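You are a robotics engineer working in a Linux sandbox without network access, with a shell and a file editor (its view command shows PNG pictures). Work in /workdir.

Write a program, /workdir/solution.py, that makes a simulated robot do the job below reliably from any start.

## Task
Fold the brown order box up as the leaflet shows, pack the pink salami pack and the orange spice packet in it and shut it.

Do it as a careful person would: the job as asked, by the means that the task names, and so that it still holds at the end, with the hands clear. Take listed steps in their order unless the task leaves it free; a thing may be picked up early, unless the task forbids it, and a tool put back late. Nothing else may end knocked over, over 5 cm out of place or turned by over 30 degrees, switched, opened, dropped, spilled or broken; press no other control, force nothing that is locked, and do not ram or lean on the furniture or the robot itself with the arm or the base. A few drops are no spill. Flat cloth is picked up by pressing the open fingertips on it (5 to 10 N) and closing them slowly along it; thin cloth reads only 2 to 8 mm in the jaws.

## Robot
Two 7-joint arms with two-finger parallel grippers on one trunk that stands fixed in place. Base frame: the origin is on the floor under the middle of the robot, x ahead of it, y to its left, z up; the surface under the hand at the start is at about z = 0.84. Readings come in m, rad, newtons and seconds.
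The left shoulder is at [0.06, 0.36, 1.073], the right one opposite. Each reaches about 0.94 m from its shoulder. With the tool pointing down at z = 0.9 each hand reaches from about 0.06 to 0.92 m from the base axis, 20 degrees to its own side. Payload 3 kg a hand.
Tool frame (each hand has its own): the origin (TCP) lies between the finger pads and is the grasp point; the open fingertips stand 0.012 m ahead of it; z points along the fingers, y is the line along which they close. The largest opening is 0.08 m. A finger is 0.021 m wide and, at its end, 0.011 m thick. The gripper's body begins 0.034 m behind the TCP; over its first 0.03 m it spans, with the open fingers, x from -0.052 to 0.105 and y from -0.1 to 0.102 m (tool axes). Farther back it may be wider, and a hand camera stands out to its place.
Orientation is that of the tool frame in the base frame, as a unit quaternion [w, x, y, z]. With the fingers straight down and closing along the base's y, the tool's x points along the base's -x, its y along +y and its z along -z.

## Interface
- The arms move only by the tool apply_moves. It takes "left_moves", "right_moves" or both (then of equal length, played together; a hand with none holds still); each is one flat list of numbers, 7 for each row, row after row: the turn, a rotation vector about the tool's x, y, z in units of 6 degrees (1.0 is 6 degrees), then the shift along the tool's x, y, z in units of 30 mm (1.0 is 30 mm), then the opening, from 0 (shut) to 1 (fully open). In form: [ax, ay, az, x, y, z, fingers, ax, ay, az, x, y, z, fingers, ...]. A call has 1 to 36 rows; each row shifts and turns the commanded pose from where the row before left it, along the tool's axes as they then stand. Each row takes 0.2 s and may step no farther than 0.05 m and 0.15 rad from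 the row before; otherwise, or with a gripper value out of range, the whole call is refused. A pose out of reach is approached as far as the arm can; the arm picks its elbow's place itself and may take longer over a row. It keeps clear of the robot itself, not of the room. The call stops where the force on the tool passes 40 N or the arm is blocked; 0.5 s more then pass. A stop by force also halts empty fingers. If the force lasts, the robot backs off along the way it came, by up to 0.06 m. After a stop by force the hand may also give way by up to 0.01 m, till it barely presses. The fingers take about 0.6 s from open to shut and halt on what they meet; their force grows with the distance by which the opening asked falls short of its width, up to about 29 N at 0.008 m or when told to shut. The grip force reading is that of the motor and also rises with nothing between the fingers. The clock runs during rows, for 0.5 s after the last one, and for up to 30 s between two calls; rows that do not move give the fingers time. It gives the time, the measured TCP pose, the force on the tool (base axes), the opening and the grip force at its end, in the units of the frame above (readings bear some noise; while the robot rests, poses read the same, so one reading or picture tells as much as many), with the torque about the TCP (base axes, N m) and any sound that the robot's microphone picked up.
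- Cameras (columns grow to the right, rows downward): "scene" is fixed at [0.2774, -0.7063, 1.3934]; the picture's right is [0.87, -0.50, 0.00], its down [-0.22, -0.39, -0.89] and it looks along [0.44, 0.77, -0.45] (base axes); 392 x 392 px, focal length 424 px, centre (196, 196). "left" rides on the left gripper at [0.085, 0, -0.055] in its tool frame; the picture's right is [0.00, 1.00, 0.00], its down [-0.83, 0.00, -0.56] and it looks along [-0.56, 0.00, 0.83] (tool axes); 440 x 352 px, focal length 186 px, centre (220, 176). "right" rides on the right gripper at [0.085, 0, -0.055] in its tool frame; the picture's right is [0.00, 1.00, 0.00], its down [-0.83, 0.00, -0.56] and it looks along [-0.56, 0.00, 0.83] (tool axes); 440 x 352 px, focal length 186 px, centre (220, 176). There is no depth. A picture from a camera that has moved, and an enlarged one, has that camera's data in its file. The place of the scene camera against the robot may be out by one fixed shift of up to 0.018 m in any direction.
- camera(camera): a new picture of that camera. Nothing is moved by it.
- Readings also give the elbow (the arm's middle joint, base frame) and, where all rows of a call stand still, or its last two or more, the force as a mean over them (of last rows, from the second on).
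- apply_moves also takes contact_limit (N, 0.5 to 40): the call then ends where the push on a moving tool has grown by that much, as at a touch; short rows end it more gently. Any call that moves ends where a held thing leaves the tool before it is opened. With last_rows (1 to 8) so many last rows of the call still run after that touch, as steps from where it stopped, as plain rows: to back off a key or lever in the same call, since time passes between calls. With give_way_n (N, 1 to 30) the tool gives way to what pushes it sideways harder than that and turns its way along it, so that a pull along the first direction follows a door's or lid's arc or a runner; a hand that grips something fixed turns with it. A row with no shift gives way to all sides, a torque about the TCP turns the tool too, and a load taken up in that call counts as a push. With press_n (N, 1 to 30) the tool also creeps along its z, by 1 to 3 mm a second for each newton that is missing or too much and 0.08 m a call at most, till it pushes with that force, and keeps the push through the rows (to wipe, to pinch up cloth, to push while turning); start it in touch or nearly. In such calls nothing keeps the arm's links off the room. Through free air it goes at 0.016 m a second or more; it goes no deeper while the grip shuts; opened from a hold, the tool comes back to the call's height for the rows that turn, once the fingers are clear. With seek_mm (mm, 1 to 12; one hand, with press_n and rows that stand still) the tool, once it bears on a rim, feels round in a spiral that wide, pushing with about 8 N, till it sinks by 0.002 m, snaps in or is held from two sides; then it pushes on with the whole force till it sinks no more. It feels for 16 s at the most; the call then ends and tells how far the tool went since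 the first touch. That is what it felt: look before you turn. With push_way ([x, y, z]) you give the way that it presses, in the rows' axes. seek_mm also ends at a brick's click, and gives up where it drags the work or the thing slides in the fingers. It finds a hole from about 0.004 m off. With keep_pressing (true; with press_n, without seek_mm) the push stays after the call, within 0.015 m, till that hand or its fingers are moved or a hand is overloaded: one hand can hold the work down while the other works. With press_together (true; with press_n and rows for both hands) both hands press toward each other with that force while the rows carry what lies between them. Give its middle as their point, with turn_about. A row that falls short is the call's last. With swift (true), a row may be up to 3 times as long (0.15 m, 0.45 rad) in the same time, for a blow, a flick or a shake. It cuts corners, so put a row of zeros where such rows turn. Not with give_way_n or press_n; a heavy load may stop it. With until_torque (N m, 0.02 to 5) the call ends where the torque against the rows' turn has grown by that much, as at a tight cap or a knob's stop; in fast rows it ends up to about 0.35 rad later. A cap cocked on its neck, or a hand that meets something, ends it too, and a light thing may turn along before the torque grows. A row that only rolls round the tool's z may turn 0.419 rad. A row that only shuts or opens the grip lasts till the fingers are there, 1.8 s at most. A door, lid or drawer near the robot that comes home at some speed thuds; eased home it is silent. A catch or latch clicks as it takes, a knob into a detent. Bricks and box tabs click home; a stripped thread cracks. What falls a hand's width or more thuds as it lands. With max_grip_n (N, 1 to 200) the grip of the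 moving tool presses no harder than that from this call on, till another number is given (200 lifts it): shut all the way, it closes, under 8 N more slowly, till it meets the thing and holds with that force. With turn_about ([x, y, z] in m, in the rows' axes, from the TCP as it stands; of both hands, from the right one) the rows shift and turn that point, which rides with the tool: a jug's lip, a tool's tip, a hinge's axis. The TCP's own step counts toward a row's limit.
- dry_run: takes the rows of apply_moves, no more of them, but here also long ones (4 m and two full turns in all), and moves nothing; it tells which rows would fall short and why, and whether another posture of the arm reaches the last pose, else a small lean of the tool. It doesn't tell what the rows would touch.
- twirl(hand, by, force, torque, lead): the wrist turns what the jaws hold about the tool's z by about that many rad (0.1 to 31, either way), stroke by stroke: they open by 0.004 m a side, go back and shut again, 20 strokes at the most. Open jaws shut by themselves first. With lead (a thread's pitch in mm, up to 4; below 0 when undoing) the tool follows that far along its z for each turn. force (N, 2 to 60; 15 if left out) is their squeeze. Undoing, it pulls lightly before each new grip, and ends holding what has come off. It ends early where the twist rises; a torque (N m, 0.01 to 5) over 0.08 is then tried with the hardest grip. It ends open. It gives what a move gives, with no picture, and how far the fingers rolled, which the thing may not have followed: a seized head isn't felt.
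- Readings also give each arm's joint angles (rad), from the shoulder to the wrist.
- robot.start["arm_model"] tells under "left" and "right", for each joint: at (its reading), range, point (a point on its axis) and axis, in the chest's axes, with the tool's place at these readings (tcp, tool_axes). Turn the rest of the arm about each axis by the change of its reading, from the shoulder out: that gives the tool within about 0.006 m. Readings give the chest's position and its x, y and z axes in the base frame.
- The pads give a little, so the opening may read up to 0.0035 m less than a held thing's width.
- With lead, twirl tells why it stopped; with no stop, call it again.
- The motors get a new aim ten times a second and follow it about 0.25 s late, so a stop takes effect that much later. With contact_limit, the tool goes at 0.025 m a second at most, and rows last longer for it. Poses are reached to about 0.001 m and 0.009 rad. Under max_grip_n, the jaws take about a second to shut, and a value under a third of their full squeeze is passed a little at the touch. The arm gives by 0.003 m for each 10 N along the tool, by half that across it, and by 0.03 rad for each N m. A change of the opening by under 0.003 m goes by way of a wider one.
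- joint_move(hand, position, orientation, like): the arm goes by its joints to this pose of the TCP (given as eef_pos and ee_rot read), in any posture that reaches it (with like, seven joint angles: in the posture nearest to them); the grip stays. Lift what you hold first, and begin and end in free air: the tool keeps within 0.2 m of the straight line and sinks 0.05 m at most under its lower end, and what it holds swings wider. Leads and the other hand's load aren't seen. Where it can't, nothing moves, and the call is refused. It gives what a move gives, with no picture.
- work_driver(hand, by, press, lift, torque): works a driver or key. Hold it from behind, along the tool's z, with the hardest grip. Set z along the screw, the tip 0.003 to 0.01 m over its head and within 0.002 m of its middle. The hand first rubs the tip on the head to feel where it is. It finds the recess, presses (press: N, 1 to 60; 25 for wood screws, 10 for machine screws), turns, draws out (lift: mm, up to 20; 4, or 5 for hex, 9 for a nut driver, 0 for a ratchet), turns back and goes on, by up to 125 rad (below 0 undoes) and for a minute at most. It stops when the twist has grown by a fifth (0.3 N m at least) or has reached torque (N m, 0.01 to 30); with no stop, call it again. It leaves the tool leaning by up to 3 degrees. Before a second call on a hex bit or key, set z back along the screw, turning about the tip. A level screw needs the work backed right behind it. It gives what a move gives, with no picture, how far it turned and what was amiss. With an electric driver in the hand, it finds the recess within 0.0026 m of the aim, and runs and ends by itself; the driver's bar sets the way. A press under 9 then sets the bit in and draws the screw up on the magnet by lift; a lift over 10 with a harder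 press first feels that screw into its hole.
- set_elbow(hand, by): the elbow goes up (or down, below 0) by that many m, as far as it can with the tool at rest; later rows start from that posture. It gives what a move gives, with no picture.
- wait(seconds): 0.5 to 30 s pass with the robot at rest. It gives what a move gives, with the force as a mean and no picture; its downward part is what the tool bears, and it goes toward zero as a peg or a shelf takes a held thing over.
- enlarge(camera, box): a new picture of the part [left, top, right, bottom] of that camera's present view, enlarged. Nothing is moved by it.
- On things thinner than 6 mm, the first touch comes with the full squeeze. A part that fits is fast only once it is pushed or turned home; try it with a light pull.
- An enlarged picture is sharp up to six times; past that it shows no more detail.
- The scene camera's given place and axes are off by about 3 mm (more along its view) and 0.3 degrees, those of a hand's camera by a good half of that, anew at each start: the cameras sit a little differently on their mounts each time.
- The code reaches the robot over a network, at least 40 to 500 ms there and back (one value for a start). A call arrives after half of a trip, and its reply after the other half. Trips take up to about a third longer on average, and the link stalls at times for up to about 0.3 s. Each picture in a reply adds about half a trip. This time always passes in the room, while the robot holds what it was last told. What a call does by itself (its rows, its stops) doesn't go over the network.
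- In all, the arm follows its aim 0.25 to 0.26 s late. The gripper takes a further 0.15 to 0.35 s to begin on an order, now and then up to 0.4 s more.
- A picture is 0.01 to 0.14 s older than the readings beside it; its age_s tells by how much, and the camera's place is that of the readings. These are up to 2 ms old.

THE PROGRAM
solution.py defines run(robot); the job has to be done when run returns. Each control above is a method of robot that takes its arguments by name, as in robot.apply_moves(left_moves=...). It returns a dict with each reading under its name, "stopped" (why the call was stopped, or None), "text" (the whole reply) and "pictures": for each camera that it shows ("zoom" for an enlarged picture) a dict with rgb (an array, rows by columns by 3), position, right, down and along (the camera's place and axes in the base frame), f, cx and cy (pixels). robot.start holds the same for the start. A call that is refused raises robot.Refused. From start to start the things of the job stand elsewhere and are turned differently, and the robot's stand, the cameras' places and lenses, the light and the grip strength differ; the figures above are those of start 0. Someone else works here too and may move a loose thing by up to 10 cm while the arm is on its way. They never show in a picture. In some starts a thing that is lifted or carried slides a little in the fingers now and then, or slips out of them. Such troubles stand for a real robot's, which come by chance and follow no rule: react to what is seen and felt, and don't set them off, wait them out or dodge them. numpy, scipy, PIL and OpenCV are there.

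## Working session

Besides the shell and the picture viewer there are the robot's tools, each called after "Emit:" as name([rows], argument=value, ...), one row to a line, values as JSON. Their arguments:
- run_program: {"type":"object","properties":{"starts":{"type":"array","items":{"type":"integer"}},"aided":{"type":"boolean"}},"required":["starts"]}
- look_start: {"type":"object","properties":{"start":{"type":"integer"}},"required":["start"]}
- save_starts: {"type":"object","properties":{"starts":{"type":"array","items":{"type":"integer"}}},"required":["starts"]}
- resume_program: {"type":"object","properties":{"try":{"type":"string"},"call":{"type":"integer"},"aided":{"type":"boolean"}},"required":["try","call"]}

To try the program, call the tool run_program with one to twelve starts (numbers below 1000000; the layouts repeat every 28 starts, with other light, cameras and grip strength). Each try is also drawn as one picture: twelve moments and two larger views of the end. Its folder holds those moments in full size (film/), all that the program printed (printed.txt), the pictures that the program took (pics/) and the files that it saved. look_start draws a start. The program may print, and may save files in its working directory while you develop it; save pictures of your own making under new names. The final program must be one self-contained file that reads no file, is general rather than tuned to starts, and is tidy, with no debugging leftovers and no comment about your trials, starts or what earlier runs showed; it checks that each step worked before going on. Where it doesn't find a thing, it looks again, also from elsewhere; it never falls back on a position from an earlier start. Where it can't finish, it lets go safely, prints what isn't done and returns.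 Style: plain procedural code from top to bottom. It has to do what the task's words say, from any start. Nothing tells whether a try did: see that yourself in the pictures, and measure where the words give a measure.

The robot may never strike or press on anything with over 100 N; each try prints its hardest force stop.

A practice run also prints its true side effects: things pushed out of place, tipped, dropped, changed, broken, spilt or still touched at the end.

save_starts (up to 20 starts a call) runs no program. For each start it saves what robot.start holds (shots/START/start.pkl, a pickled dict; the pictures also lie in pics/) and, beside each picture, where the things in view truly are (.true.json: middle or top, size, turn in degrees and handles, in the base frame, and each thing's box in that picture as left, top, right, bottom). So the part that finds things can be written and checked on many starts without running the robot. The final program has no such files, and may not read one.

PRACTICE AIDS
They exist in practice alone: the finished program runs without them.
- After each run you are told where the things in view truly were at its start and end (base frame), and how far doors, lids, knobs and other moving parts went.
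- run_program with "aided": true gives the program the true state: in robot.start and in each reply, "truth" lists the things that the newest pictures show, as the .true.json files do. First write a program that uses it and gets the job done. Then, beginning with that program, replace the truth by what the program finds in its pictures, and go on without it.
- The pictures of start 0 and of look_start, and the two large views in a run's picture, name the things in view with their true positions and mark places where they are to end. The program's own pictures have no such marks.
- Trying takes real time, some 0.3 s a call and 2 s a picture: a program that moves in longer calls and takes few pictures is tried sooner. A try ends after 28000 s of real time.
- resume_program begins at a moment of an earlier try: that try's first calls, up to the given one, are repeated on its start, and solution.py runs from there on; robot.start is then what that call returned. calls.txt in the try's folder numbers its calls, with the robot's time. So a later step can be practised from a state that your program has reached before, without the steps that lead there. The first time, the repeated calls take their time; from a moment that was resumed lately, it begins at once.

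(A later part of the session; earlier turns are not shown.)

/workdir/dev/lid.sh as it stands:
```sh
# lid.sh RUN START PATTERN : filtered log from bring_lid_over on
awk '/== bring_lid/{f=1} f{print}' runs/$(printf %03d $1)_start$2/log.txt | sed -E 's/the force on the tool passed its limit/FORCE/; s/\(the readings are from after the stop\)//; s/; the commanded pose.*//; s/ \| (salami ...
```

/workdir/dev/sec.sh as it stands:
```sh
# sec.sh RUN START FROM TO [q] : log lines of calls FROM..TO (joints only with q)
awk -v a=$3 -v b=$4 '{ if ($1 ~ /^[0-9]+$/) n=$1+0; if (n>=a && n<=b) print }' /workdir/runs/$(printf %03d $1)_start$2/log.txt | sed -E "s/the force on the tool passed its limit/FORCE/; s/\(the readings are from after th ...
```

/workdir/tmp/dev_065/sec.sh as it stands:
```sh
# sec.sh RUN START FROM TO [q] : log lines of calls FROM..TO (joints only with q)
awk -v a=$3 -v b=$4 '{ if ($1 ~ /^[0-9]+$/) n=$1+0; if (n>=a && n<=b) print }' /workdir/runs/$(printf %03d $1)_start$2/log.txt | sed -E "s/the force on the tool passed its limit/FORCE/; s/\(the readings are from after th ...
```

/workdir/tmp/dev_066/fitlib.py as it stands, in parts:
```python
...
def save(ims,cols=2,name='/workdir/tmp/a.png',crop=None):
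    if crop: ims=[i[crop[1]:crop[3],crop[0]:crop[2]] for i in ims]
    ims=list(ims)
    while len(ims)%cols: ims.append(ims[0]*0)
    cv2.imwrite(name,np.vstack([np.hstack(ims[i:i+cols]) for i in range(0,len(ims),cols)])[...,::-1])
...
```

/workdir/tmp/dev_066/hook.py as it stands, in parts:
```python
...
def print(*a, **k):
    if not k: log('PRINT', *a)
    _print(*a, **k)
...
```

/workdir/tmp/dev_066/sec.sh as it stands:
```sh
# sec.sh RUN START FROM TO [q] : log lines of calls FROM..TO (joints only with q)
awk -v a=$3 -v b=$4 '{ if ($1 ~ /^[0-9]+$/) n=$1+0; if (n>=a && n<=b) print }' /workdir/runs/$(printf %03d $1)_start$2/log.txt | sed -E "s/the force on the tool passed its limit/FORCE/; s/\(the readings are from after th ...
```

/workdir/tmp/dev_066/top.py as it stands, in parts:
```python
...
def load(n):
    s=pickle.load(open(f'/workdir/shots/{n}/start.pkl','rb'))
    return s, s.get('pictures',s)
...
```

View /workdir/tmp/a.png

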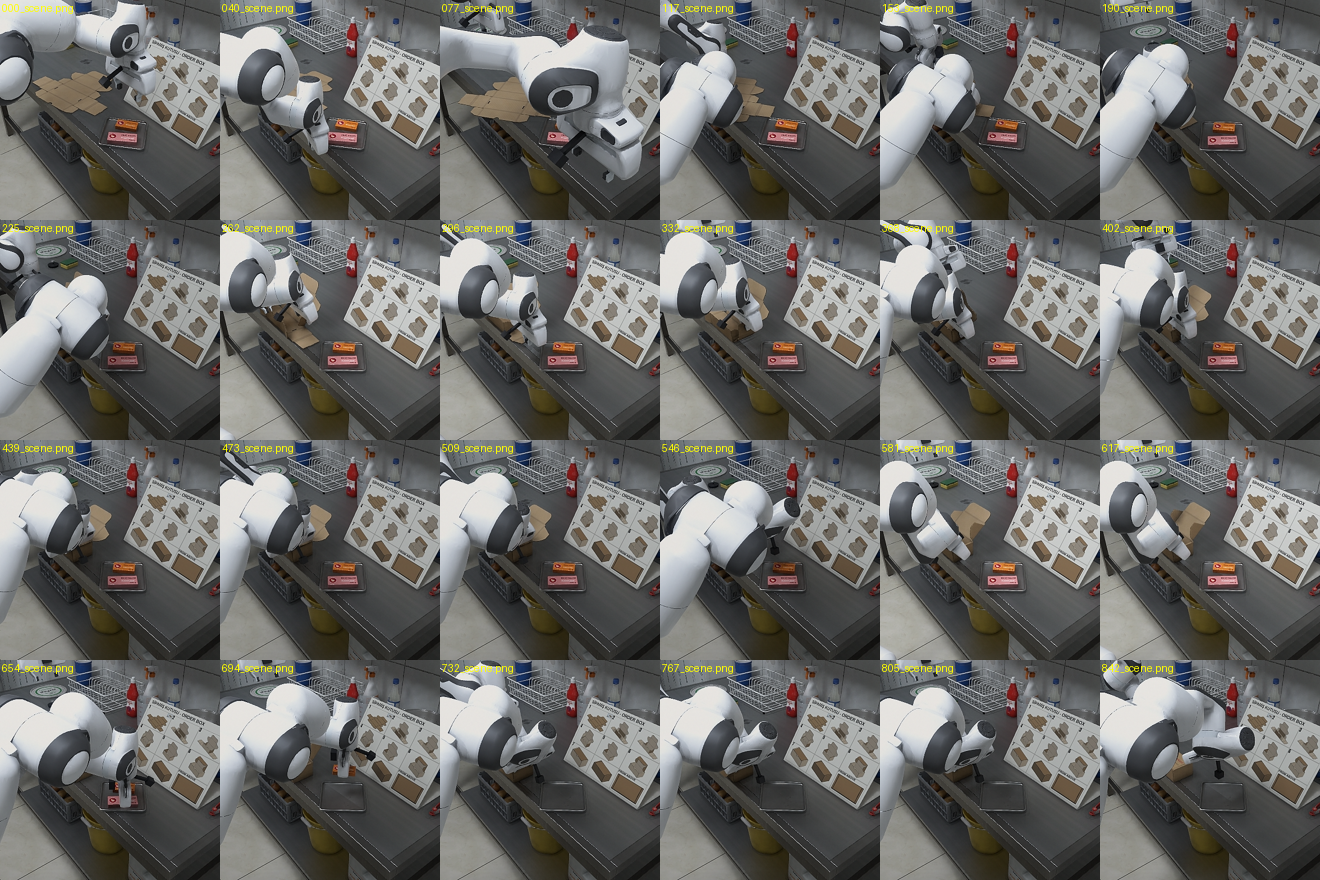

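```bash
cd /workdir; python3 - <<'E'
import glob,numpy as np,cv2,re
from PIL import Image
for s in (17,2):
    d=f'/workdir/runs/066_start{s}/pics/'
    fs=sorted(glob.glob(d+'*_scene.png'),key=lambda f:int(re.findall(r'(\d+)_scene',f)[0]))
    last=None
    for f in fs:
        n=int(re.findall(r'(\d+)_scene',f)[0])
        if n>660: break
        im=np.array(Image.open(f).convert('RGB')).astype(int)
        r,g,b=im[...,0],im[...,1],im[...,2]
        m=((r-g>45)&(abs(g-b)<22)&(g>70)).astype(np.uint8)
        m=cv2.morphologyEx(m,cv2.MORPH_CLOSE,np.ones((5,5),np.uint8))
        c,l,st,ce=cv2.connectedComponentsWithStats(m)
        if c<2: continue
        k=1+np.argmax(st[1:,4]); box=st[k,:4]
        if last is None: last=box; a0=st[k,4]; print(s,n,box,a0)
        if st[k,4]>0.93*a0 and abs(box-last).max()>1: print(s,n,box,st[k,4]); last=box
E
sh dev/sec.sh 66 17 140 225 | sed -E 's/\|.*box/ box/' | cut -c1-110; grep -E "scene" runs/066_start17/log.txt | head -1 | cut -c1-200
```

```text
17 0 [192 236  52  17] 723
17 40 [193 235  51  19] 735
17 42 [191 235  53  19] 771
17 87 [192 236  52  17] 709
17 109 [192 235  52  19] 748
17 135 [192 236  52  17] 714
17 176 [192 243  53  14] 689
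17 182 [192 242  53  16] 780
17 546 [193 243  52  14] 676
17 552 [192 242  53  16] 792
17 651 [193 243  52  14] 681
2 0 [34 67 34 23] 180
2 5 [34 65 34 25] 198
2 29 [37 65 31 25] 186
2 33 [37 67 31 23] 177
2 37 [37 65 31 25] 182
2 44 [34 65 33 25] 189
2 48 [33 65 35 25] 201
2 51 [37 65 30 25] 183
2 53 [35 65 32 25] 188
2 55 [37 65 31 25] 184
2 57 [34 65 34 25] 193
2 63 [37 65 30 25] 187
2 68 [37 67 31 23] 176
2 74 [37 65 31 25] 185
2 78 [34 65 34 25] 201
2 81 [223 169  19  17] 196
2 84 [33 65 35 25] 200
2 89 [37 65 31 25] 181
2 97 [37 67 30 23] 175
2 101 [37 65 30 25] 182
2 109 [35 66 32 24] 184
2 113 [37 66 31 24] 180
2 119 [35 66 33 24] 188
2 121 [37 67 31 23] 177
2 123 [37 65 31 25] 182
2 131 [35 67 33 23] 183
2 135 [37 67 31 23] 180
2 141 [35 67 33 23] 180
2 143 [37 65 31 25] 184
2 157 [37 67 31 23] 176
2 162 [37 65 31 25] 182
2 164 [37 67 31 23] 178
2 168 [37 65 31 25] 183
2 176 [37 67 30 23] 175
2 182 [37 65 31 25] 182
2 189 [37 67 31 23] 176
2 203 [37 65 31 25] 184
2 207 [34 65 34 25] 191
2 209 [37 65 31 25] 183
2 217 [37 67 31 23] 176
2 220 [37 65 31 25] 183
2 222 [37 67 31 23] 177
2 226 [37 65 31 25] 183
2 228 [37 67 31 23] 178
2 232 [37 65 31 25] 182
2 238 [35 65 33 25] 188
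2 240 [35 67 33 23] 183
2 242 [37 66 31 24] 180
2 244 [35 65 33 25] 190
2 246 [37 65 31 25] 184
2 256 [37 67 31 23] 177
2 260 [35 66 33 24] 187
2 262 [37 65 31 25] 185
2 266 [34 65 34 25] 191
2 268 [37 65 31 25] 183
2 286 [37 67 31 23] 179
2 294 [37 65 31 25] 183
2 308 [37 67 31 23] 178
2 310 [37 65 31 25] 183
2 312 [37 67 31 23] 178
2 314 [35 65 33 25] 190
2 316 [37 66 31 24] 181
2 326 [35 66 33 24] 186
2 328 [37 65 31 25] 183
2 330 [35 67 33 23] 184
2 332 [36 65 32 25] 190
2 344 [37 67 31 23] 182
2 348 [37 65 31 25] 184
2 350 [35 65 33 25] 191
2 352 [37 65 31 25] 183
2 356 [37 67 31 23] 178
2 360 [37 65 31 25] 183
2 364 [37 67 31 23] 177
2 366 [37 65 31 25] 182
2 387 [37 67 31 23] 176
2 389 [37 65 31 25] 183
2 391 [35 66 33 24] 186
2 393 [37 67 31 23] 177
2 401 [37 65 31 25] 181
2 413 [37 67 31 23] 176
2 419 [37 65 31 25] 184
2 421 [37 67 31 23] 177
2 429 [35 67 33 23] 183
2 431 [37 65 31 25] 184
2 433 [38 67 30 23] 177
2 437 [37 65 31 25] 182
2 441 [37 67 31 23] 177
2 453 [37 65 31 25] 184
2 461 [35 67 33 23] 183
2 463 [37 66 31 24] 182
2 471 [35 66 33 24] 186
2 473 [37 66 31 24] 180
2 489 [35 65 33 25] 189
2 491 [37 65 31 25] 184
2 495 [37 67 31 23] 178
2 497 [37 65 31 25] 184
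2 502 [37 67 31 23] 177
2 506 [37 65 31 25] 183
2 508 [35 67 33 23] 185
2 510 [37 65 31 25] 185
2 528 [35 65 33 25] 194
2 530 [37 65 31 25] 186
2 532 [37 67 31 23] 178
2 538 [35 66 33 24] 188
2 540 [37 65 31 25] 184
2 542 [37 67 31 23] 178
2 544 [37 65 31 25] 184
2 559 [37 67 31 23] 177
2 561 [37 65 31 25] 183
2 563 [37 67 31 23] 177
2 569 [35 67 33 23] 183
2 571 [37 66 31 24] 180
2 577 [35 65 33 25] 191
2 579 [37 65 31 25] 186
2 587 [34 65 34 25] 196
2 589 [37 66 31 24] 181
2 652 [185 216  22  18] 215
2 659 [184 215  24  19] 252
 141 fold_back_wall:852 L -45,216,18.5 F-0,0,-0 w79.7   box 1,-0,0
 143 fold_back_wall:853 L -45,54,194.0 F-1,0,0 w23.7  | BW=77 L=10 TF=4
 145 fold_back_wall:854 L -45,38,188.4 F1,1,0 w23.7  | BW=83 L=9 TF=4
 147 fold_back_wall:855 L -44,19,182.8 F-0,-0,-1 w23.7  | BW=90 L=8 TF=3
 149 pinch:508 L -44,18,183.3 F0,1,0 w2.4  | BW=93 L=8 TF=5
 151 fold_back_wall:858 R 212,-161,122.6 F1,0,0 w3.0   box 1,-1,0
 153 fold_back_wall:862 L -43,-44,161.4 F1,0,1 w2.1   box 2,0,0 tilt 1
 155 fold_back_wall:862 L -44,-89,126.0 F1,-0,1 w2.1   box 1,3,0 tilt 2
 157 fold_back_wall:862 L -44,-114,92.0 F-0,0,2 w2.2   box 1,2,0 tilt 4
 159 fold_back_wall:862 L -45,-52,158.5 F-1,-0,2 w1.9   box -0,-1,0
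 161 fold_back_wall:862 L -44,67,184.9 F-1,-0,2 w1.9   box 0,-4,0
 163 carry:517 L -43,69,184.9 F1,1,-0 w1.9   box 1,-5,-0
 165 drag_to_edge:870 L -43,69,184.8 F0,0,-0 w56.1   box 1,-5,-0
 167 drag_to_edge:871 L -44,73,234.2 F0,-0,0 w56.1   box 1,-4,-0
 169 go_near:536 L -177,21,349.5 F-0,-0,0 w80.2   box 1,-4,-0
 172 go_near:536 R 177,19,349.7 F-0,0,-0 w79.7   box 1,-5,-0
 FIT7 lr 600,197,-89.6 BW=74 L=5 m0.10 || err -0.2,-1.2,0.4 
== fold_front_wall call 175 t=242.0 real 332s
 176 turn_up_front_wall:906 R 175,23,349.9 F0,-0,-0 w39.5   box -1,0,-0
 178 swing_to:475 R 69,-129,121.7 F-0,-1,-0 w39.5   box -1,0,-0
 180 turn_up_front_wall:908 R 69,-128,2.6 F-1,-0,0 w39.5   box -1,0,-0
 182 turn_up_front_wall:909 R 60,-85,1.6 F1,-0,0 w39.5   box -1,0,-0
 184 pinch:508 R 60,-84,1.5 F-0,0,0 w2.6   box -1,0,-0
 186 turn_up_front_wall:912 R 59,-50,40.3 F0,-0,2 w2.6   box -2,-1,1
 188 carry:517 R 59,-50,40.7 F-0,-1,1 w2.6   box -3,-0,1
 190 turn_up_front_wall:914 R 59,-70,32.7 F1,-0,1 w2.6   box -3,-1,-0
 192 turn_up_front_wall:915 R 58,-70,31.6 F0,-0,1 w39.7   box -3,-1,-0
 194 turn_up_front_wall:916 R 68,-93,124.8 F0,0,-1 w39.7   box -3,-1,-0
 196 go_near:536 L -178,19,348.0 F-0,-0,0 w80.2   box -3,-1,-0
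 199 go_near:536 R 175,19,348.3 F-0,1,-1 w79.9   box -3,-1,-0
 FIT8 lr 609,196,-89.5 FW=48 BW=68 L=6 m0.09 || err 0.2,-0.8,0.5 
 203 fold_front_wall:930 R 145,1,29.8 F-0,-0,-0 w71.7   box -1,0,-1
 205 fold_front_wall:931 R 137,-0,15.4 F0,-0,-0 w71.7   box -1,0,-1
 207 bear_down:499 R 138,1,6.9 F4,-6,21 w71.7   box -1,0,-1
 209 fold_front_wall:935 L -20,-107,40.4 F0,0,-0 w4.4   box -1,0,-1
 211 fold_front_wall:937 L -21,-24,41.3 F-1,-3,1 w4.4   box -1,5,-2
 213 fold_front_wall:937 L -22,-13,32.9 F1,-8,11 w4.4   box -1,6,-2
 215 fold_front_wall:937 L -22,-7,27.4 F-3,-16,29 w4.3   box -1,7,-3
 217 fold_front_wall:937 L -22,-23,40.1 F-1,-0,0 w4.4   box -1,7,-3
 219 fold_front_wall:937 L -21,-64,50.5 F0,-1,-0 w4.4   box -1,7,-2
 221 fold_front_wall:938 L -102,-84,120.7 F0,1,0 w4.4   box -1,7,-2
 223 ease_off:504 R 138,2,7.2 F1,0,10 w71.4   box -0,5,-2
 225 fold_front_wall:940 R 157,0,83.2 F0,-1,0 w71.6   box 0,4,-2
  scene {'height': 839.8, 'bearing': 0.1, 'salami pack': [648.5, -170.1], 'spice packet': [710.8, -121.1], 'edge': 552.6, 'tray': [679.4, -146.9], 'leaflet': [852.1, 65.1]} mount [0.0, 0.0, 0.0, 0.0, 
```

```bash
cd /workdir; for s in 17 5 9; do echo "#### $s"; sh dev/lid.sh 66 $s "." | grep -v "go_near\|let_go\|ease_off\|swing_to" | head -48; done
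```

```text
#### 17
== bring_lid_over call 704 t=951.9 real 2107s
 FIT27 lr 608,126,-89.0 FW=88 BW=83 L=-37 TF=45 m0.34 || err 1.3,-0.7,0.0 RW+7
 712 hold_wall_top:1345 R 88,-6,81.2 F0,-0,0 w55.7 | FW=87 BW=83 L=-38 TF=44 | box -1,-1,-0
 714 hold_wall_top:1346 R 88,-7,67.1 F0,-1,0 w55.7 | FW=87 BW=83 L=-38 TF=44 | box -1,-1,-0
 716 bear_down:499 R 88,-6,63.4 F2,-6,24 w55.9 | FW=87 BW=83 L=-38 TF=44 | box -1,-1,-0
 718 o:1370 L -22,88,216.4 F0,-1,1 w80.2 | FW=87 BW=83 L=-38 TF=44 | box -1,-1,-0
 720 o:1371 L -22,87,144.8 F-0,0,-1 w80.2 | FW=87 BW=83 L=-38 TF=44 | box -1,-1,-0
 722 o:1373 L -23,1,171.6 F1,1,1 w80.2 | FW=87 BW=83 L=-1 TF=60 | box -1,-1,-0
 724 o:1373 L -23,-68,140.3 F-1,1,-0 w80.2 | FW=87 BW=84 L=36 TF=62 | box -1,-0,-0
 726 o:1373 L -22,-100,75.2 F-1,-1,3 w80.0 | FW=87 BW=85 L=75 TF=72 | box -1,-1,1
 728 o:1373 L -23,-35,162.1 F1,-0,0 w80.0 | FW=87 BW=85 L=30 TF=56 | box -1,-0,1
 730 o:1374 L -22,-35,201.9 F0,0,-0 w80.0 | FW=87 BW=85 L=30 TF=56 | box -1,-0,1
 734 leave_wall_top:1352 R 157,-8,150.5 F-1,-0,-0 w55.8 | FW=87 L=30 TF=56 | box -2,-1,-0
 FIT28 lr 608,126,-88.8 FW=87 BW=88 L=26 TF=59 m0.33 || err 1.3,-1.6,0.2 BW+3 L-4 RW+7
== shut_lid call 742 t=1000.5 real 2221s
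 743 hold_wall_top:1345 R 89,-4,80.4 F2,-0,-0 w56.4 | FW=87 BW=85 L=30 TF=56 | box -2,-1,-0
 745 hold_wall_top:1346 R 88,-4,67.4 F0,-0,-0 w56.4 | FW=87 BW=85 L=30 TF=56 | box -2,-1,-0
 747 bear_down:499 R 88,-4,62.1 F1,-5,23 w56.1 | FW=87 BW=85 L=30 TF=56 | box -2,-1,-0
 749 g:1395 L -23,16,169.2 F0,-1,-1 w80.0 | FW=87 BW=85 L=30 TF=56 | box -2,-1,-0
 751 g:1396 L -22,11,96.9 F0,-2,2 w80.0 | FW=87 BW=83 L=49 TF=109 | box -2,-1,-0
 753 g:1398 L -22,4,74.2 F-2,-1,1 w80.0 | FW=87 BW=83 L=65 TF=105 | box -2,-0,-0
 755 p:1409 L -21,-16,78.7 F-1,1,1 w80.0 | FW=87 BW=85 L=61 TF=84 | box -2,-0,-0
 757 p:1410 L -22,-23,65.5 F-0,-0,6 w80.0 | FW=87 BW=86 L=83 TF=57 | box -2,0,-0
 759 p:1411 L -22,-22,63.0 F-2,-3,10 w79.6 | FW=87 BW=86 L=87 TF=44 | box -2,0,-0
 761 p:1413 L -21,-22,64.4 F-2,-6,12 w53.7 | FW=91 BW=91 L=84 TF=68 | box -2,1,-0
 763 p:1414 L -22,-24,65.8 F1,-2,1 w50.3 | FW=91 BW=91 L=83 TF=68 | box -2,1,-0
 765 p:1415 L -22,-28,125.8 F0,0,-0 w50.0 | FW=91 BW=91 L=46 TF=61 | box -2,1,-0
 769 leave_wall_top:1352 R 157,-5,148.7 F-0,0,0 w56.0 | FW=91 BW=91 L=46 TF=61 | box -3,0,-0
 FIT29 lr 609,129,-89.2 FW=93 BW=92 L=44 TF=63 m0.21 || err 0.7,0.5,-0.2 L-3 RW+7
PRINT shut_lid: the lid does not stay shut
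 FIT30 lr 611,128,-89.3 FW=92 BW=95 L=42 TF=62 m0.32 || err 3.1,-1.1,-0.3 BW+3 L-4 RW+7
 797 hold_wall_top:1345 R 89,-6,81.5 F0,0,0 w56.0 | FW=91 L=46 TF=61 | box -1,-3,0
 799 hold_wall_top:1346 R 87,-7,68.2 F-1,0,0 w56.0 | FW=91 L=46 TF=61 | box -1,-3,0
 801 bear_down:499 R 86,-6,63.4 F1,-4,23 w56.0 | FW=91 L=46 TF=61 | box -1,-3,0
 803 g:1395 L -23,-25,129.2 F0,0,1 w79.9 | FW=91 L=46 TF=61 | box -1,-3,0
 805 g:1396 L -24,12,97.1 F1,-3,1 w79.9 | FW=91 L=52 TF=111 | box -2,-2,0
 807 g:1398 L -24,4,72.6 F0,-2,1 w79.9 | FW=91 L=69 TF=106 | box -2,-2,0
 809 p:1409 L -24,-15,78.0 F-0,0,-0 w79.9 | FW=91 L=70 TF=100 | box -2,-2,0
 811 p:1410 L -24,-22,64.1 F1,1,4 w79.9 | FW=91 L=88 TF=90 | box -2,-2,0
 813 p:1411 L -24,-22,56.8 F-0,-1,8 w79.9 | FW=91 L=100 TF=79 | box -2,-2,0
 815 p:1413 L -24,-21,58.6 F-0,-5,12 w54.6 | FW=91 L=94 TF=86 | box -2,-1,0
 817 p:1414 L -25,-23,60.7 F-1,-0,-0 w50.6 | FW=91 L=94 TF=86 | box -2,-1,0
 819 p:1415 L -24,-26,121.0 F1,0,0 w50.6 | FW=91 L=94 TF=86 | box -2,-1,0
 823 leave_wall_top:1352 R 157,-6,150.2 F-1,0,-0 w56.0 | FW=91 L=94 TF=86 | box -2,-1,-1
 FIT31 lr 610,130,-89.0 FW=93 BW=89 L=90 TF=86 m0.22 || err -0.3,0.2,1.0 L-4
PRINT The box is folded, packed and shut.
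== end call 831 t=1122.9 real 2449s
== extra
#### 5
== bring_lid_over call 737 t=838.3 real 1803s
 FIT28 lr 592,182,-92.2 FW=86 BW=83 L=-40 TF=48 LW=81 m0.36 || err 2.3,-0.6,-0.2 LW-11
 747 hold_wall_top:1345 R 88,-7,83.4 F1,-1,1 w55.7 | FW=87 BW=83 L=-41 TF=48 | box -0,-2,0
 749 hold_wall_top:1346 R 87,-7,68.7 F-0,-0,-1 w55.7 | FW=87 BW=83 L=-41 TF=48 | box -0,-2,0
 751 bear_down:499 R 86,-7,64.3 F2,-4,23 w55.8 | FW=87 BW=83 L=-40 TF=48 | box -1,-2,0
 753 o:1370 L -22,94,211.8 F0,-0,-1 w80.1 | FW=87 BW=83 L=-40 TF=48 | box -1,-2,0
 755 o:1371 L -23,94,141.8 F-1,0,0 w80.1 | FW=87 BW=83 L=-40 TF=48 | box -1,-2,0
 757 o:1373 L -22,6,169.6 F1,1,0 w80.1 | FW=87 BW=83 L=-2 TF=60 | box -1,-2,0
 759 o:1373 L -23,-66,137.1 F1,0,1 w80.1 | FW=87 BW=83 L=37 TF=71 | box -1,-2,0
 761 o:1373 L -23,-97,72.2 F-2,-7,4 w78.9 | FW=90 BW=83 L=78 TF=75 | box -1,-2,0
 763 o:1373 L -22,-35,159.9 F-0,-0,1 w79.9 | FW=90 BW=83 L=33 TF=56 | box -1,-1,0
 765 o:1374 L -22,-33,201.7 F-0,-1,0 w79.9 | FW=90 BW=83 L=33 TF=56 | box -1,-1,0
 769 leave_wall_top:1352 R 155,-9,149.6 F-0,1,-0 w55.7 | FW=90 L=33 TF=56 | box -1,-2,0
 FIT29 lr 593,182,-92.1 FW=89 BW=85 L=31 TF=57 LW=81 m0.34 || err 2.1,-0.7,-0.1 LW-11
== shut_lid call 779 t=880.7 real 1907s
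 780 hold_wall_top:1345 R 90,-4,82.7 F0,1,1 w55.9 | FW=90 BW=83 L=33 TF=56 | box -1,-2,0
 782 hold_wall_top:1346 R 89,-5,68.4 F0,0,0 w55.9 | FW=90 BW=83 L=33 TF=56 | box -1,-2,0
 784 bear_down:499 R 88,-5,62.2 F2,-5,22 w55.5 | FW=90 BW=83 L=33 TF=56 | box -1,-2,0
 786 g:1395 L -22,18,165.6 F-1,-0,-1 w79.9 | FW=90 BW=83 L=33 TF=56 | box -1,-2,0
 788 g:1396 L -20,12,95.7 F1,-2,1 w79.9 | FW=90 BW=83 L=51 TF=110 | box -1,-1,0
 790 g:1398 L -22,4,71.3 F-1,-2,0 w79.9 | FW=90 BW=83 L=68 TF=106 | box -1,-1,0
 792 p:1409 L -22,-15,76.8 F1,-0,-1 w79.9 | FW=90 BW=83 L=67 TF=98 | box -1,-1,0
 794 p:1410 L -21,-22,63.8 F-1,1,4 w79.9 | FW=83 BW=84 L=87 TF=88 | box -1,-1,0
 796 p:1411 L -21,-22,56.6 F-2,-1,8 w79.8 | FW=83 BW=84 L=99 TF=79 | box -1,-1,0
 798 p:1413 L -21,-20,58.2 F-3,-2,13 w52.3 | FW=91 BW=90 L=93 TF=86 | box -1,1,0
 800 p:1414 L -20,-23,61.2 F0,-0,-0 w50.3 | FW=91 BW=89 L=94 TF=86 | box -1,1,0
 802 p:1415 L -21,-27,121.4 F0,-0,0 w50.3 | FW=91 BW=89 L=94 TF=86 | box -1,1,0
 806 leave_wall_top:1352 R 156,-7,148.5 F-0,1,-0 w55.6 | FW=91 BW=89 L=94 TF=86 | box -2,-0,-1
 FIT30 lr 594,182,-92.8 FW=92 BW=89 L=87 TF=89 LW=81 m0.20 || L-6
PRINT The box is folded, packed and shut.
== end call 816 t=921.1 real 1996s
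== extra
 FIT31 lr 594,181,-92.8 FW=93 BW=89 L=90 TF=89 LW=81 m0.16 || L-3
#### 9
== bring_lid_over call 701 t=703.9 real 1606s
 FIT26 lr 580,224,-89.2 FW=87 BW=82 L=-37 TF=46 m0.35 || err 1.5,-0.6,-0.2 
 711 hold_wall_top:1345 R 87,-7,80.6 F1,-0,1 w55.5 | FW=88 BW=82 L=-38 TF=45 | box -1,-1,0
 713 hold_wall_top:1346 R 88,-7,67.8 F0,-1,1 w55.5 | FW=88 BW=82 L=-38 TF=45 | box -1,-1,0
 715 bear_down:499 R 87,-7,63.7 F2,-4,24 w55.5 | FW=88 BW=82 L=-38 TF=45 | box -1,-1,0
 717 o:1370 L -22,92,213.1 F1,1,-1 w80.0 | FW=88 BW=82 L=-38 TF=45 | box -1,-1,0
 719 o:1371 L -22,92,144.2 F-1,-0,0 w80.0 | FW=88 BW=82 L=-38 TF=45 | box -1,-1,0
 721 o:1373 L -23,4,171.1 F0,0,1 w80.0 | FW=88 BW=82 TF=59 | box -1,-1,0
 723 o:1373 L -22,-67,138.5 F1,-1,2 w80.0 | FW=88 BW=83 L=36 TF=69 | box -1,-1,0
 725 o:1373 L -23,-79,124.2 F1,0,1 w79.9 | FW=88 BW=83 L=44 TF=74 | box -2,-0,0pped in row 6 (right hand): FORCE at 43 N  (forearm on the other arm)
PRINT bring_lid_over: the left hand was stopped: stopped in row 6 (right hand): FORCE at 43 N  (forearm on the other arm)
 FIT27 lr 565,225,-89.1 FW=103 BW=100 L=-35 TF=72 m0.57 || err -15.6,-1.1,-0.1 FW+15 BW+17 L-41 TF+17
 FIT28 lr 567,226,-89.1 FW=100 BW=100 L=-35 TF=75 m0.56 || err -13.1,-0.8,-0.1 FW+13 BW+18 L-41 TF+20
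 757 hold_wall_top:1345 R 88,-8,81.8 F1,0,1 w55.8 | FW=88 BW=83 L=6 TF=55 | box -1,13,0
 759 hold_wall_top:1346 R 88,-7,68.3 F-0,-0,0 w55.8 | FW=88 BW=83 L=6 TF=55 | box -1,13,0
 761 bear_down:499 R 87,-6,62.7 F1,-4,23 w55.6 | FW=88 BW=83 L=6 TF=55 | box -1,13,0
 763 o:1370 L -21,47,226.3 F-1,0,-0 w80.0 | FW=88 BW=83 L=6 TF=55 | box -1,13,0
 765 o:1371 L -21,49,154.7 F-0,0,-0 w80.0 | FW=88 BW=83 L=6 TF=55 | box -1,13,0
 767 o:1373 L -22,-21,154.3 F0,-0,0 w80.0 | FW=87 BW=83 L=26 TF=56 | box -1,13,0
 769 o:1373 L -22,-65,124.5 F0,0,3 w80.0 | FW=87 BW=84 L=49 TF=59 | box -1,13,0
 771 o:1373 L -22,-88,64.1 F-1,-2,5 w79.6 | FW=90 BW=86 L=83 TF=65 | box -1,13,0
 773 o:1373 L -21,-37,147.1 F0,-1,-0 w80.1 | FW=90 BW=83 L=38 TF=55 | box -1,14,0
 775 o:1374 L -21,-38,188.1 F1,-1,-0 w80.1 | FW=90 BW=83 L=38 TF=55 | box -1,14,0
 779 leave_wall_top:1352 R 158,-7,149.2 F-0,-0,1 w55.6 | FW=90 BW=83 L=38 TF=55 | box -1,14,0
 FIT29 lr 597,226,-88.9 FW=76 BW=98 L=23 TF=55 m0.37 || err 16.3,-1.1,0.1 FW-14 BW+15 L-15
== shut_lid call 789 t=785.7 real 1781s
 790 hold_wall_top:1345 R 87,-6,81.4 F-0,0,0 w55.6 | FW=90 BW=83 L=38 TF=55 | box -1,-16,-0
 792 hold_wall_top:1346 R 86,-6,67.9 F-0,0,-0 w55.6 | FW=90 BW=83 L=38 TF=55 | box -1,-16,-0
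 794 bear_down:499 R 86,-6,63.5 F1,-5,23 w55.4 | FW=90 BW=83 L=38 TF=55 | box -1,-16,-0
 796 g:1395 L -21,-7,159.7 F-0,-0,0 w80.1 | FW=90 BW=83 L=38 TF=55 | box -1,-16,-0
 798 g:1396 L -22,10,96.6 F2,-3,2 w80.1 | FW=90 BW=82 L=48 TF=125 | box -1,-15,-0
 800 g:1398 L -22,2,73.1 F-2,-4,3 w80.1 | FW=90 BW=82 L=66 TF=121 | box -2,-15,-1
 802 p:1409 L -22,-17,78.2 F1,-1,0 w80.1 | FW=90 BW=82 L=63 TF=95 | box -2,-14,-1
 804 p:1410 L -23,-21,72.2 F-2,4,24 w80.1 | FW=90 BW=83 L=64 TF=95 | box -2,-14,-1
 806 p:1411 L -23,-23,72.6 F-1,3,13 w80.1 | FW=89 BW=85 L=62 TF=94 | box -2,-14,-1
 808 p:1413 L -23,-21,71.4 F-3,0,11 w53.9 | FW=91 BW=91 L=65 TF=122 | box -2,-15,-0
 810 p:1414 L -23,-23,75.5 F-1,3,2 w51.6 | FW=91 BW=91 L=61 TF=120 | box -2,-15,-0
 812 p:1415 L -22,-28,135.3 F-0,-0,0 w50.0 | FW=91 BW=91 L=38 TF=70 | box -2,-15,-0
 816 leave_wall_top:1352 R 155,-5,147.8 F-0,-0,1 w55.5 | FW=91 BW=91 L=38 TF=70 | box -2,-15,-0
 FIT30 lr 585,226,-89.0 FW=90 BW=92 L=36 TF=71 m0.19 || err 2.4,-1.8,-0.0 
PRINT shut_lid: the lid does not stay shut
 FIT31 lr 586,227,-89.1 FW=89 BW=94 L=35 TF=70 m0.34 || err 4.1,-0.8,-0.1 BW+3 L-3 RW-3
 848 hold_wall_top:1345 R 88,-6,80.9 F-0,-0,0 w55.5 | FW=91 BW=91 L=38 TF=70 | box -1,-4,0
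 850 hold_wall_top:1346 R 88,-7,68.0 F1,-1,1 w55.5 | FW=91 BW=91 L=38 TF=70 | box -1,-4,0
 852 bear_down:499 R 87,-6,63.0 F1,-4,23 w55.9 | FW=91 BW=91 L=38 TF=70 | box -1,-4,0
 854 g:1395 L -22,-16,135.8 F-0,0,-0 w80.0 | FW=91 BW=91 L=38 TF=70 | box -1,-4,0
 856 g:1396 L -22,10,95.5 F0,-1,2 w80.0 | FW=91 BW=83 L=49 TF=112 | box -1,-4,0
 858 g:1398 L -23,3,71.6 F1,-1,1 w80.0 | FW=91 BW=83 L=63 TF=109 | box -1,-4,0
```

```bash
cd /workdir; ls runs/066_start9/pics | awk -F_ '$1>=722 && $1<=732' | grep png; ls runs/066_start2/pics | awk -F_ '$1>=756 && $1<=764' | grep png; python3 - <<'E'
from PIL import Image
import glob
fs=[]
for d,ns in (('runs/066_start9/pics/',(724,725,726,727,728,729)),('runs/066_start2/pics/',(756,757,758,759,760,761))):
    fs+=[f for n in ns for f in glob.glob(d+f'{n}_scene.png')][:3]
W=Image.new('RGB',(392*3,392*2))
for i,f in enumerate(fs): W.paste(Image.open(f).convert('RGB'),(392*(i%3),392*(i//3)))
W.save('tmp/a.png'); print(fs)
E
cat dev/arm.py; cat dev/kin.py
```

```text
722_scene.png
724_scene.png
726_scene.png
728_scene.png
730_scene.png
732_scene.png
757_scene.png
759_scene.png
761_scene.png
763_scene.png
['runs/066_start9/pics/724_scene.png', 'runs/066_start9/pics/726_scene.png', 'runs/066_start9/pics/728_scene.png', 'runs/066_start2/pics/757_scene.png', 'runs/066_start2/pics/759_scene.png', 'runs/066_start2/pics/761_scene.png']
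import numpy as np,pickle
from scipy.spatial.transform import Rotation as Rot
s=pickle.load(open('/workdir/shots/14/start.pkl','rb'));AM=s['arm_model'];CH=np.array(s['chest position'])
def fk(h,q):
    m=AM[h];R=np.eye(3);t=CH.copy();P=[];A=[]
    for i in range(7):
        p=np.array(m['point'][i]);a=np.array(m['axis'][i]);a=a/np.linalg.norm(a)
        P.append(R@p+t);A.append(R@a)
        r=Rot.from_rotvec(a*(q[i]-m['at'][i])).as_matrix()
        t=t+R@(p-r@p);R=R@r
    return R@np.array(m['tcp'])+t,R@np.array(m['tool_axes']).T,np.array(P),np.array(A)
def ik(h,p,R,q0,it=60):
    q=np.array(q0,float);lim=np.array(AM[h]['range'])
    for k in range(it):
        tp,tR,P,A=fk(h,q)
        e=np.r_[p-tp,0.3*Rot.from_matrix(R@tR.T).as_rotvec()]
        if np.linalg.norm(e)<2e-4: break
        J=np.r_[np.cross(A,tp-P).T,0.3*A.T]
        n=np.linalg.norm(e); e=e*min(1,0.05/n)
        q=np.clip(q+J.T@np.linalg.solve(J@J.T+1e-4*np.eye(6),e),lim[:,0],lim[:,1])
    tp,tR,P,A=fk(h,q)
    return q,np.linalg.norm(np.r_[p-tp,0.3*Rot.from_matrix(R@tR.T).as_rotvec()])
def spheres(h,q):
    tp,tR,P,A=fk(h,q);out=[]
    f=A[4]*np.sign(A[4]@(P[4]-P[3]));b=A[5]*(1 if h=='right' else -1);z=tR[:,2]
    def cap(a,c,r,name):
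        for t in np.linspace(0,1,max(2,int(np.linalg.norm(c-a)/0.015))): out.append((*(a+(c-a)*t),r,name))
    cap(P[3]-.06*A[3],P[3]+.06*A[3],.06,4);cap(P[4]-.31*f,P[4]-.21*f,.06,5)
    cap(P[4]-.2*f+.07*b,P[4]-.04*f+.08*b,.03,5.5);cap(P[4]+.07*b,P[4]+.071*b,.05,5.7)
    cap(P[4]-.01*b,P[4]+.05*b,.05,6);cap(tp-.26*z,tp-.14*z,.045,7)
    return np.array(out)
def gap(ql,qr):
    a=spheres('left',ql);b=spheres('right',qr)
    d=np.linalg.norm(a[:,None,:3]-b[None,:,:3],axis=2)-a[:,None,3]-b[None,:,3]
    i,j=np.unravel_index(d.argmin(),d.shape);return d[i,j]*1000,a[i,4],b[j,4]
"""offline reach / hand-hand clearance check of the steps: kin.py EDGE TRAY_Y LEAFLET_Y [BEARING]"""
exec(open('/workdir/dev/two.py').read())
import traceback,os
Q={}; REP={}
def where():
    f=[s for s in traceback.extract_stack() if s.name not in ('move','grip','push','where','goto','sink_to','swing_to','push_till_felt','<module>','go_near','take_view','look','<listcomp>')]
    return f[-1].name if f else '?'
def goto(hand,pose,free=False):
    q,e=arm.ik(NAME[hand],pose[0]/1000,pose[1],Q[hand],25); 
    if e>2e-3:
        for q0 in ([0,0.6,0.3*hand,1.3,0,1.2,q[6]],[-0.3*hand,1.0,0.9*hand,1.3,-0.8*hand,0.9,q[6]]):
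            q2,e2=arm.ik(NAME[hand],pose[0]/1000,pose[1],q0,60)
            if e2<e-1e-3: q,e=q2,e2
    Q[hand]=q
    r=REP.setdefault((STEP,where(),NAME[hand][0]+('*' if free else '')),dict(err=0,j4=9,j6=9,gap=(999,'',''),leaf=999))
    r['err']=max(r['err'],e*1000); r['j4']=min(r['j4'],q[3]); r['j6']=min(r['j6'],q[5]); r['gap']=min(r['gap'],gap(Q[LEFT],Q[RIGHT]))
    P=cloud(NAME[hand],q)[0]; p=P[:,:3]@rot_z(scene['bearing']); z=p[:,2]-840
    dx=scene['leaflet'][0]+0.35*np.clip(z,0,300)-p[:,0]; dy=p[:,1]-scene['leaflet'][1]
    r['leaf']=min(r['leaf'],(np.maximum(np.maximum(dx,dy),z-300)-P[:,3]).min())
    if os.environ.get('V')==where(): print(STEP,NAME[hand][0],np.round(to_box(pose[0]+12*pose[1][:,2])),np.round(q,1),gap(Q[LEFT],Q[RIGHT]),'cam',np.round(to_box(pose[0]+pose[1]@[110,0,-60])))
    reading[hand].update(place=pose[0].copy(),axes=pose[1],opening=pose[2],joints=q)
def move(robot,hand,*poses,slack=12,**k):
    for pose in poses:
        a=aim[hand]; spin=spin_between(a[1],pose[1]); n=int(np.ceil(max(1,np.linalg.norm(pose[0]-a[0])/50,np.linalg.norm(spin)/15)))
        for t in np.linspace(0,1,n+1)[1:]: goto(hand,(a[0]+(pose[0]-a[0])*t,a[1]@turned(spin*t),pose[2]),slack>50)
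        aim[hand]=pose
    reading[hand]['force']=np.zeros(3)
def swing_to(robot,hand,pose,posture):
    Q[hand]=arm.ik(NAME[hand],pose[0]/1000,pose[1],posture,80)[0]; goto(hand,pose); aim[hand]=pose
def push_till_felt(robot,hand,force,way,**k): reading[hand]['force']=-force*(rot_z(state['yaw'])@way)+3*UP
def resync(hand): pass
def sink_to(robot,hand,pose): move(robot,hand,pose)
def require(c,t): pass
def take_view(robot,hand,pose=None):
    if pose is not None: go_near(robot,hand,pose)
def fit_box(views,expected):
    state.update(expected)
    if STEP=='prepare_right_wing' and expected: state['lid']=-35
    if STEP=='prepare_left_wing' and expected: state['lid']=-35
    if STEP=='prepare_tuck': state['lid']=-40
def search_packet(robot,name): return scene[name],PDIR
def find_packet(view,name,l,w): return scene[name],PDIR
def lies_in_box(robot,name,top): take_view(robot,RIGHT,view_pose(box_origin(), state['yaw'], 30, 330)); return True
class R: Refused=KeyError
edge,ty,ly=map(float,sys.argv[1:4]); scene.update(edge=edge,tray=np.array([edge+140,ty]),leaflet=np.array([edge+250,ly]),bearing=float(sys.argv[4]) if sys.argv[4:] else 0); PDIR=-60
for n in PACKETS: scene[n]=rot_z(scene['bearing'])[:2,:2]@scene['tray']
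state.update(dict.fromkeys(CREASES,0)); state.update(zip(('x','y','yaw'),ready_place())); print('ready',np.round(ready_place()),'work',np.round(work_place(340)),np.round(work_place(240)))
for h in BOTH:
    Q[h]=np.array(arm.AM[NAME[h]]['at']); p,Rr,_,_=arm.fk(NAME[h],Q[h]); aim[h]=(p*1000,Rr,80); reading[h]=dict(place=p*1000,axes=Rr,opening=80,force=np.zeros(3),joints=Q[h])
STEP='start'; park(R,RIGHT); go_near(R,LEFT,watch_pose(LEFT))
for step in STEPS[3:]:
    STEP=step.__name__; step(R)
for k,r in REP.items():
    if (r['err']>2 and '*' not in k[2]) or r['gap'][0]<25 or r['j6']<0.12 or r['leaf']<15 or (r['j4']<0.75 and '*' not in k[2]): print(*k,'err %.0f j4 %.2f j6 %.2f'%(r['err'],r['j4'],r['j6']),r['gap'],'leaf %.0f'%r['leaf'])
```

View /workdir/tmp/a.png

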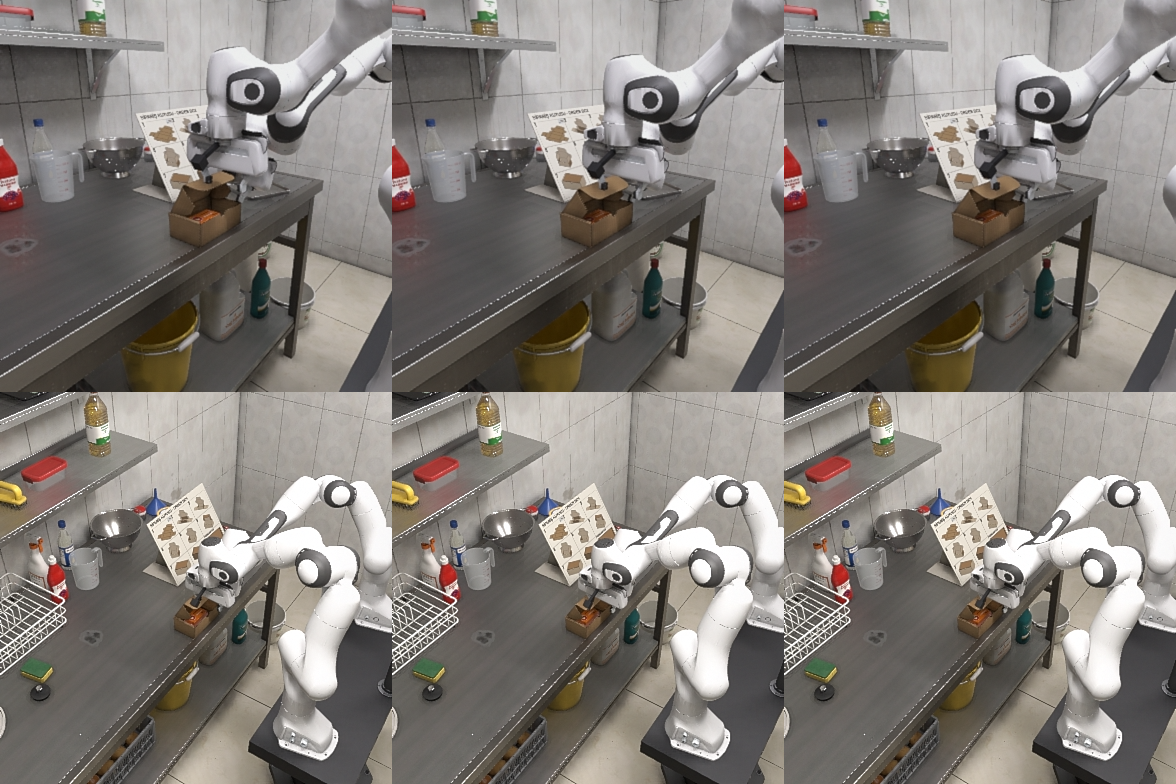

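```bash
cd /workdir; cat dev/two.py; python3 - <<'E'
import glob,pickle,numpy as np
for d in sorted(glob.glob('/workdir/runs/066_*')):
    for f in sorted(glob.glob(d+'/fit*.pkl')):
        p=pickle.load(open(f,'rb'))
        if p['step']=='bring_lid_over':
            print(d[-8:],np.round([p['after'][k] for k in ('x','y','yaw')]),np.round(p['reading'][-1]['joints'],1),np.round(p['reading'][1]['joints'],1)); break
E
grep -h -A12 "== shut_lid" runs/065_start{0,17,22,23,6}/log.txt | grep "1352\|1354\|hold_wall" | sed -E 's/\|.*//' | cut -c1-130 | head -30
```

```text
"""hand/arm clearance between the two arms"""
import glob,sys
sys.path.insert(0,'/workdir/dev')
exec(''.join(open(f).read()+'\n' for f in sorted(glob.glob('/workdir/dev/p[1-5]_*.py'))))
import arm
BOX={'body':(-22,22,-102,102,46,120),'block':(-52,-30,-25,25,52,95),'cam':(72,110,-15,15,60,97),'stalk':(30,80,-5,5,78,110)}
def cloud(h,q):
    tp,tR,_,_=arm.fk(h,q); P=[];N=[]
    for n,b in BOX.items():
        g=np.stack(np.meshgrid(*[np.linspace(b[2*i],b[2*i+1],max(2,int((b[2*i+1]-b[2*i])/10))) for i in range(3)]),-1).reshape(-1,3)
        g[:,2]=12-g[:,2]; P.append(np.c_[g@tR.T+tp*1000,np.zeros(len(g))]); N+=[n]*len(g)
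    s=arm.spheres(h,q); P.append(s[:,:4]*1000); N+=[str(x) for x in s[:,4]]
    return np.vstack(P),N
def gap(ql,qr):
    (a,na),(b,nb)=cloud('left',ql),cloud('right',qr)
    d=np.linalg.norm(a[:,None,:3]-b[None,:,:3],axis=2)-a[:,None,3]-b[None,:,3]; i,j=np.unravel_index(d.argmin(),d.shape); return round(d[i,j]),na[i],nb[j]
def solve(hand,pose,q0):
    q,e=arm.ik(NAME[hand],pose[0]/1000,pose[1],q0); assert e<3e-3,e; return q
scene.update(height=840.,bearing=0.)
_start13 [578. 181. -89.] [-0.2 -0.1  0.1  1.8  0.4  1.4 -1.8] [ 0.1  0.2  0.4  1.6  0.3  1.2 -1.1]
_start16 [614. 129. -92.] [-0.5  0.1  0.4  1.7  0.3  1.4 -1.7] [-0.2  0.2  0.7  1.6  0.2  1.2 -1.1]
_start17 [608. 126. -89.] [-0.1  0.   0.   1.8  0.4  1.4 -1.7] [ 0.1  0.2  0.4  1.6  0.3  1.3 -1.2]
6_start2 [578. 182. -92.] [ 1.4 -0.3 -1.4  1.8  0.   1.4 -1.5] [-0.1  0.2  0.6  1.6  0.2  1.2 -1.1]
_start23 [662.  66. -89.] [-0.3  0.2  0.4  1.6  0.3  1.4 -1.5] [ 0.1  0.3  0.2  1.4  0.3  1.3 -1.3]
_start26 [577. 183. -89.] [-0.2 -0.1  0.1  1.9  0.4  1.4 -1.8] [-0.1  0.2  0.6  1.6  0.2  1.2 -1.1]
6_start4 [590. 179. -93.] [ 1.6 -0.3 -1.5  1.7  0.   1.4 -1.6] [ 0.1  0.2  0.4  1.6  0.3  1.2 -1.1]
6_start5 [592. 182. -92.] [ 1.6 -0.4 -1.5  1.7  0.   1.4 -1.5] [ 0.1  0.2  0.5  1.6  0.2  1.2 -1.1]
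6_start9 [580. 224. -89.] [ 1.3 -0.3 -1.4  1.8  0.1  1.4 -1.6] [-0.1  0.3  0.7  1.5  0.1  1.2 -1. ]
 747 hold_wall_top:1338 R 89,-6,82.1 F0,0,-1 w55.6 q0.0,0.6,0.7,1.9,0.4,0.4,-1.3 
 749 hold_wall_top:1339 R 89,-7,68.0 F-0,-1,-0 w55.6 q0.0,0.6,0.7,1.9,0.4,0.4,-1.4 
 759 bring_lid_over:1352 L -11,156,116.4 F-2,1,3 w3.4 q-0.2,0.6,0.4,1.6,-0.1,1.0,-1.3 
 761 bring_lid_over:1354 L -11,42,155.7 F1,-1,6 w3.9 q-0.2,0.2,0.5,2.1,0.1,0.9,-1.4 
 747 hold_wall_top:1338 R 89,-6,82.9 F0,-0,1 w56.2 q0.0,0.6,0.7,1.9,0.2,0.4,-1.2 
 749 hold_wall_top:1339 R 89,-6,68.5 F0,0,0 w56.2 q0.1,0.7,0.7,1.9,0.2,0.4,-1.2 
 761 bring_lid_over:1352 L -12,153,118.3 F-2,0,1 w3.2 q0.9,0.7,-0.9,1.6,0.8,1.2,-1.8 
 751 hold_wall_top:1338 R 89,-9,79.8 F0,-0,1 w55.9 q0.1,0.6,0.5,1.9,0.5,0.5,-1.4 
 753 hold_wall_top:1339 R 88,-8,66.8 F-0,-1,1 w55.9 q0.1,0.6,0.5,1.9,0.5,0.5,-1.4 
 765 bring_lid_over:1352 L -10,155,122.9 F-1,1,1 w3.7 q2.7,-0.8,-2.2,1.4,-0.5,1.1,-1.1 
```

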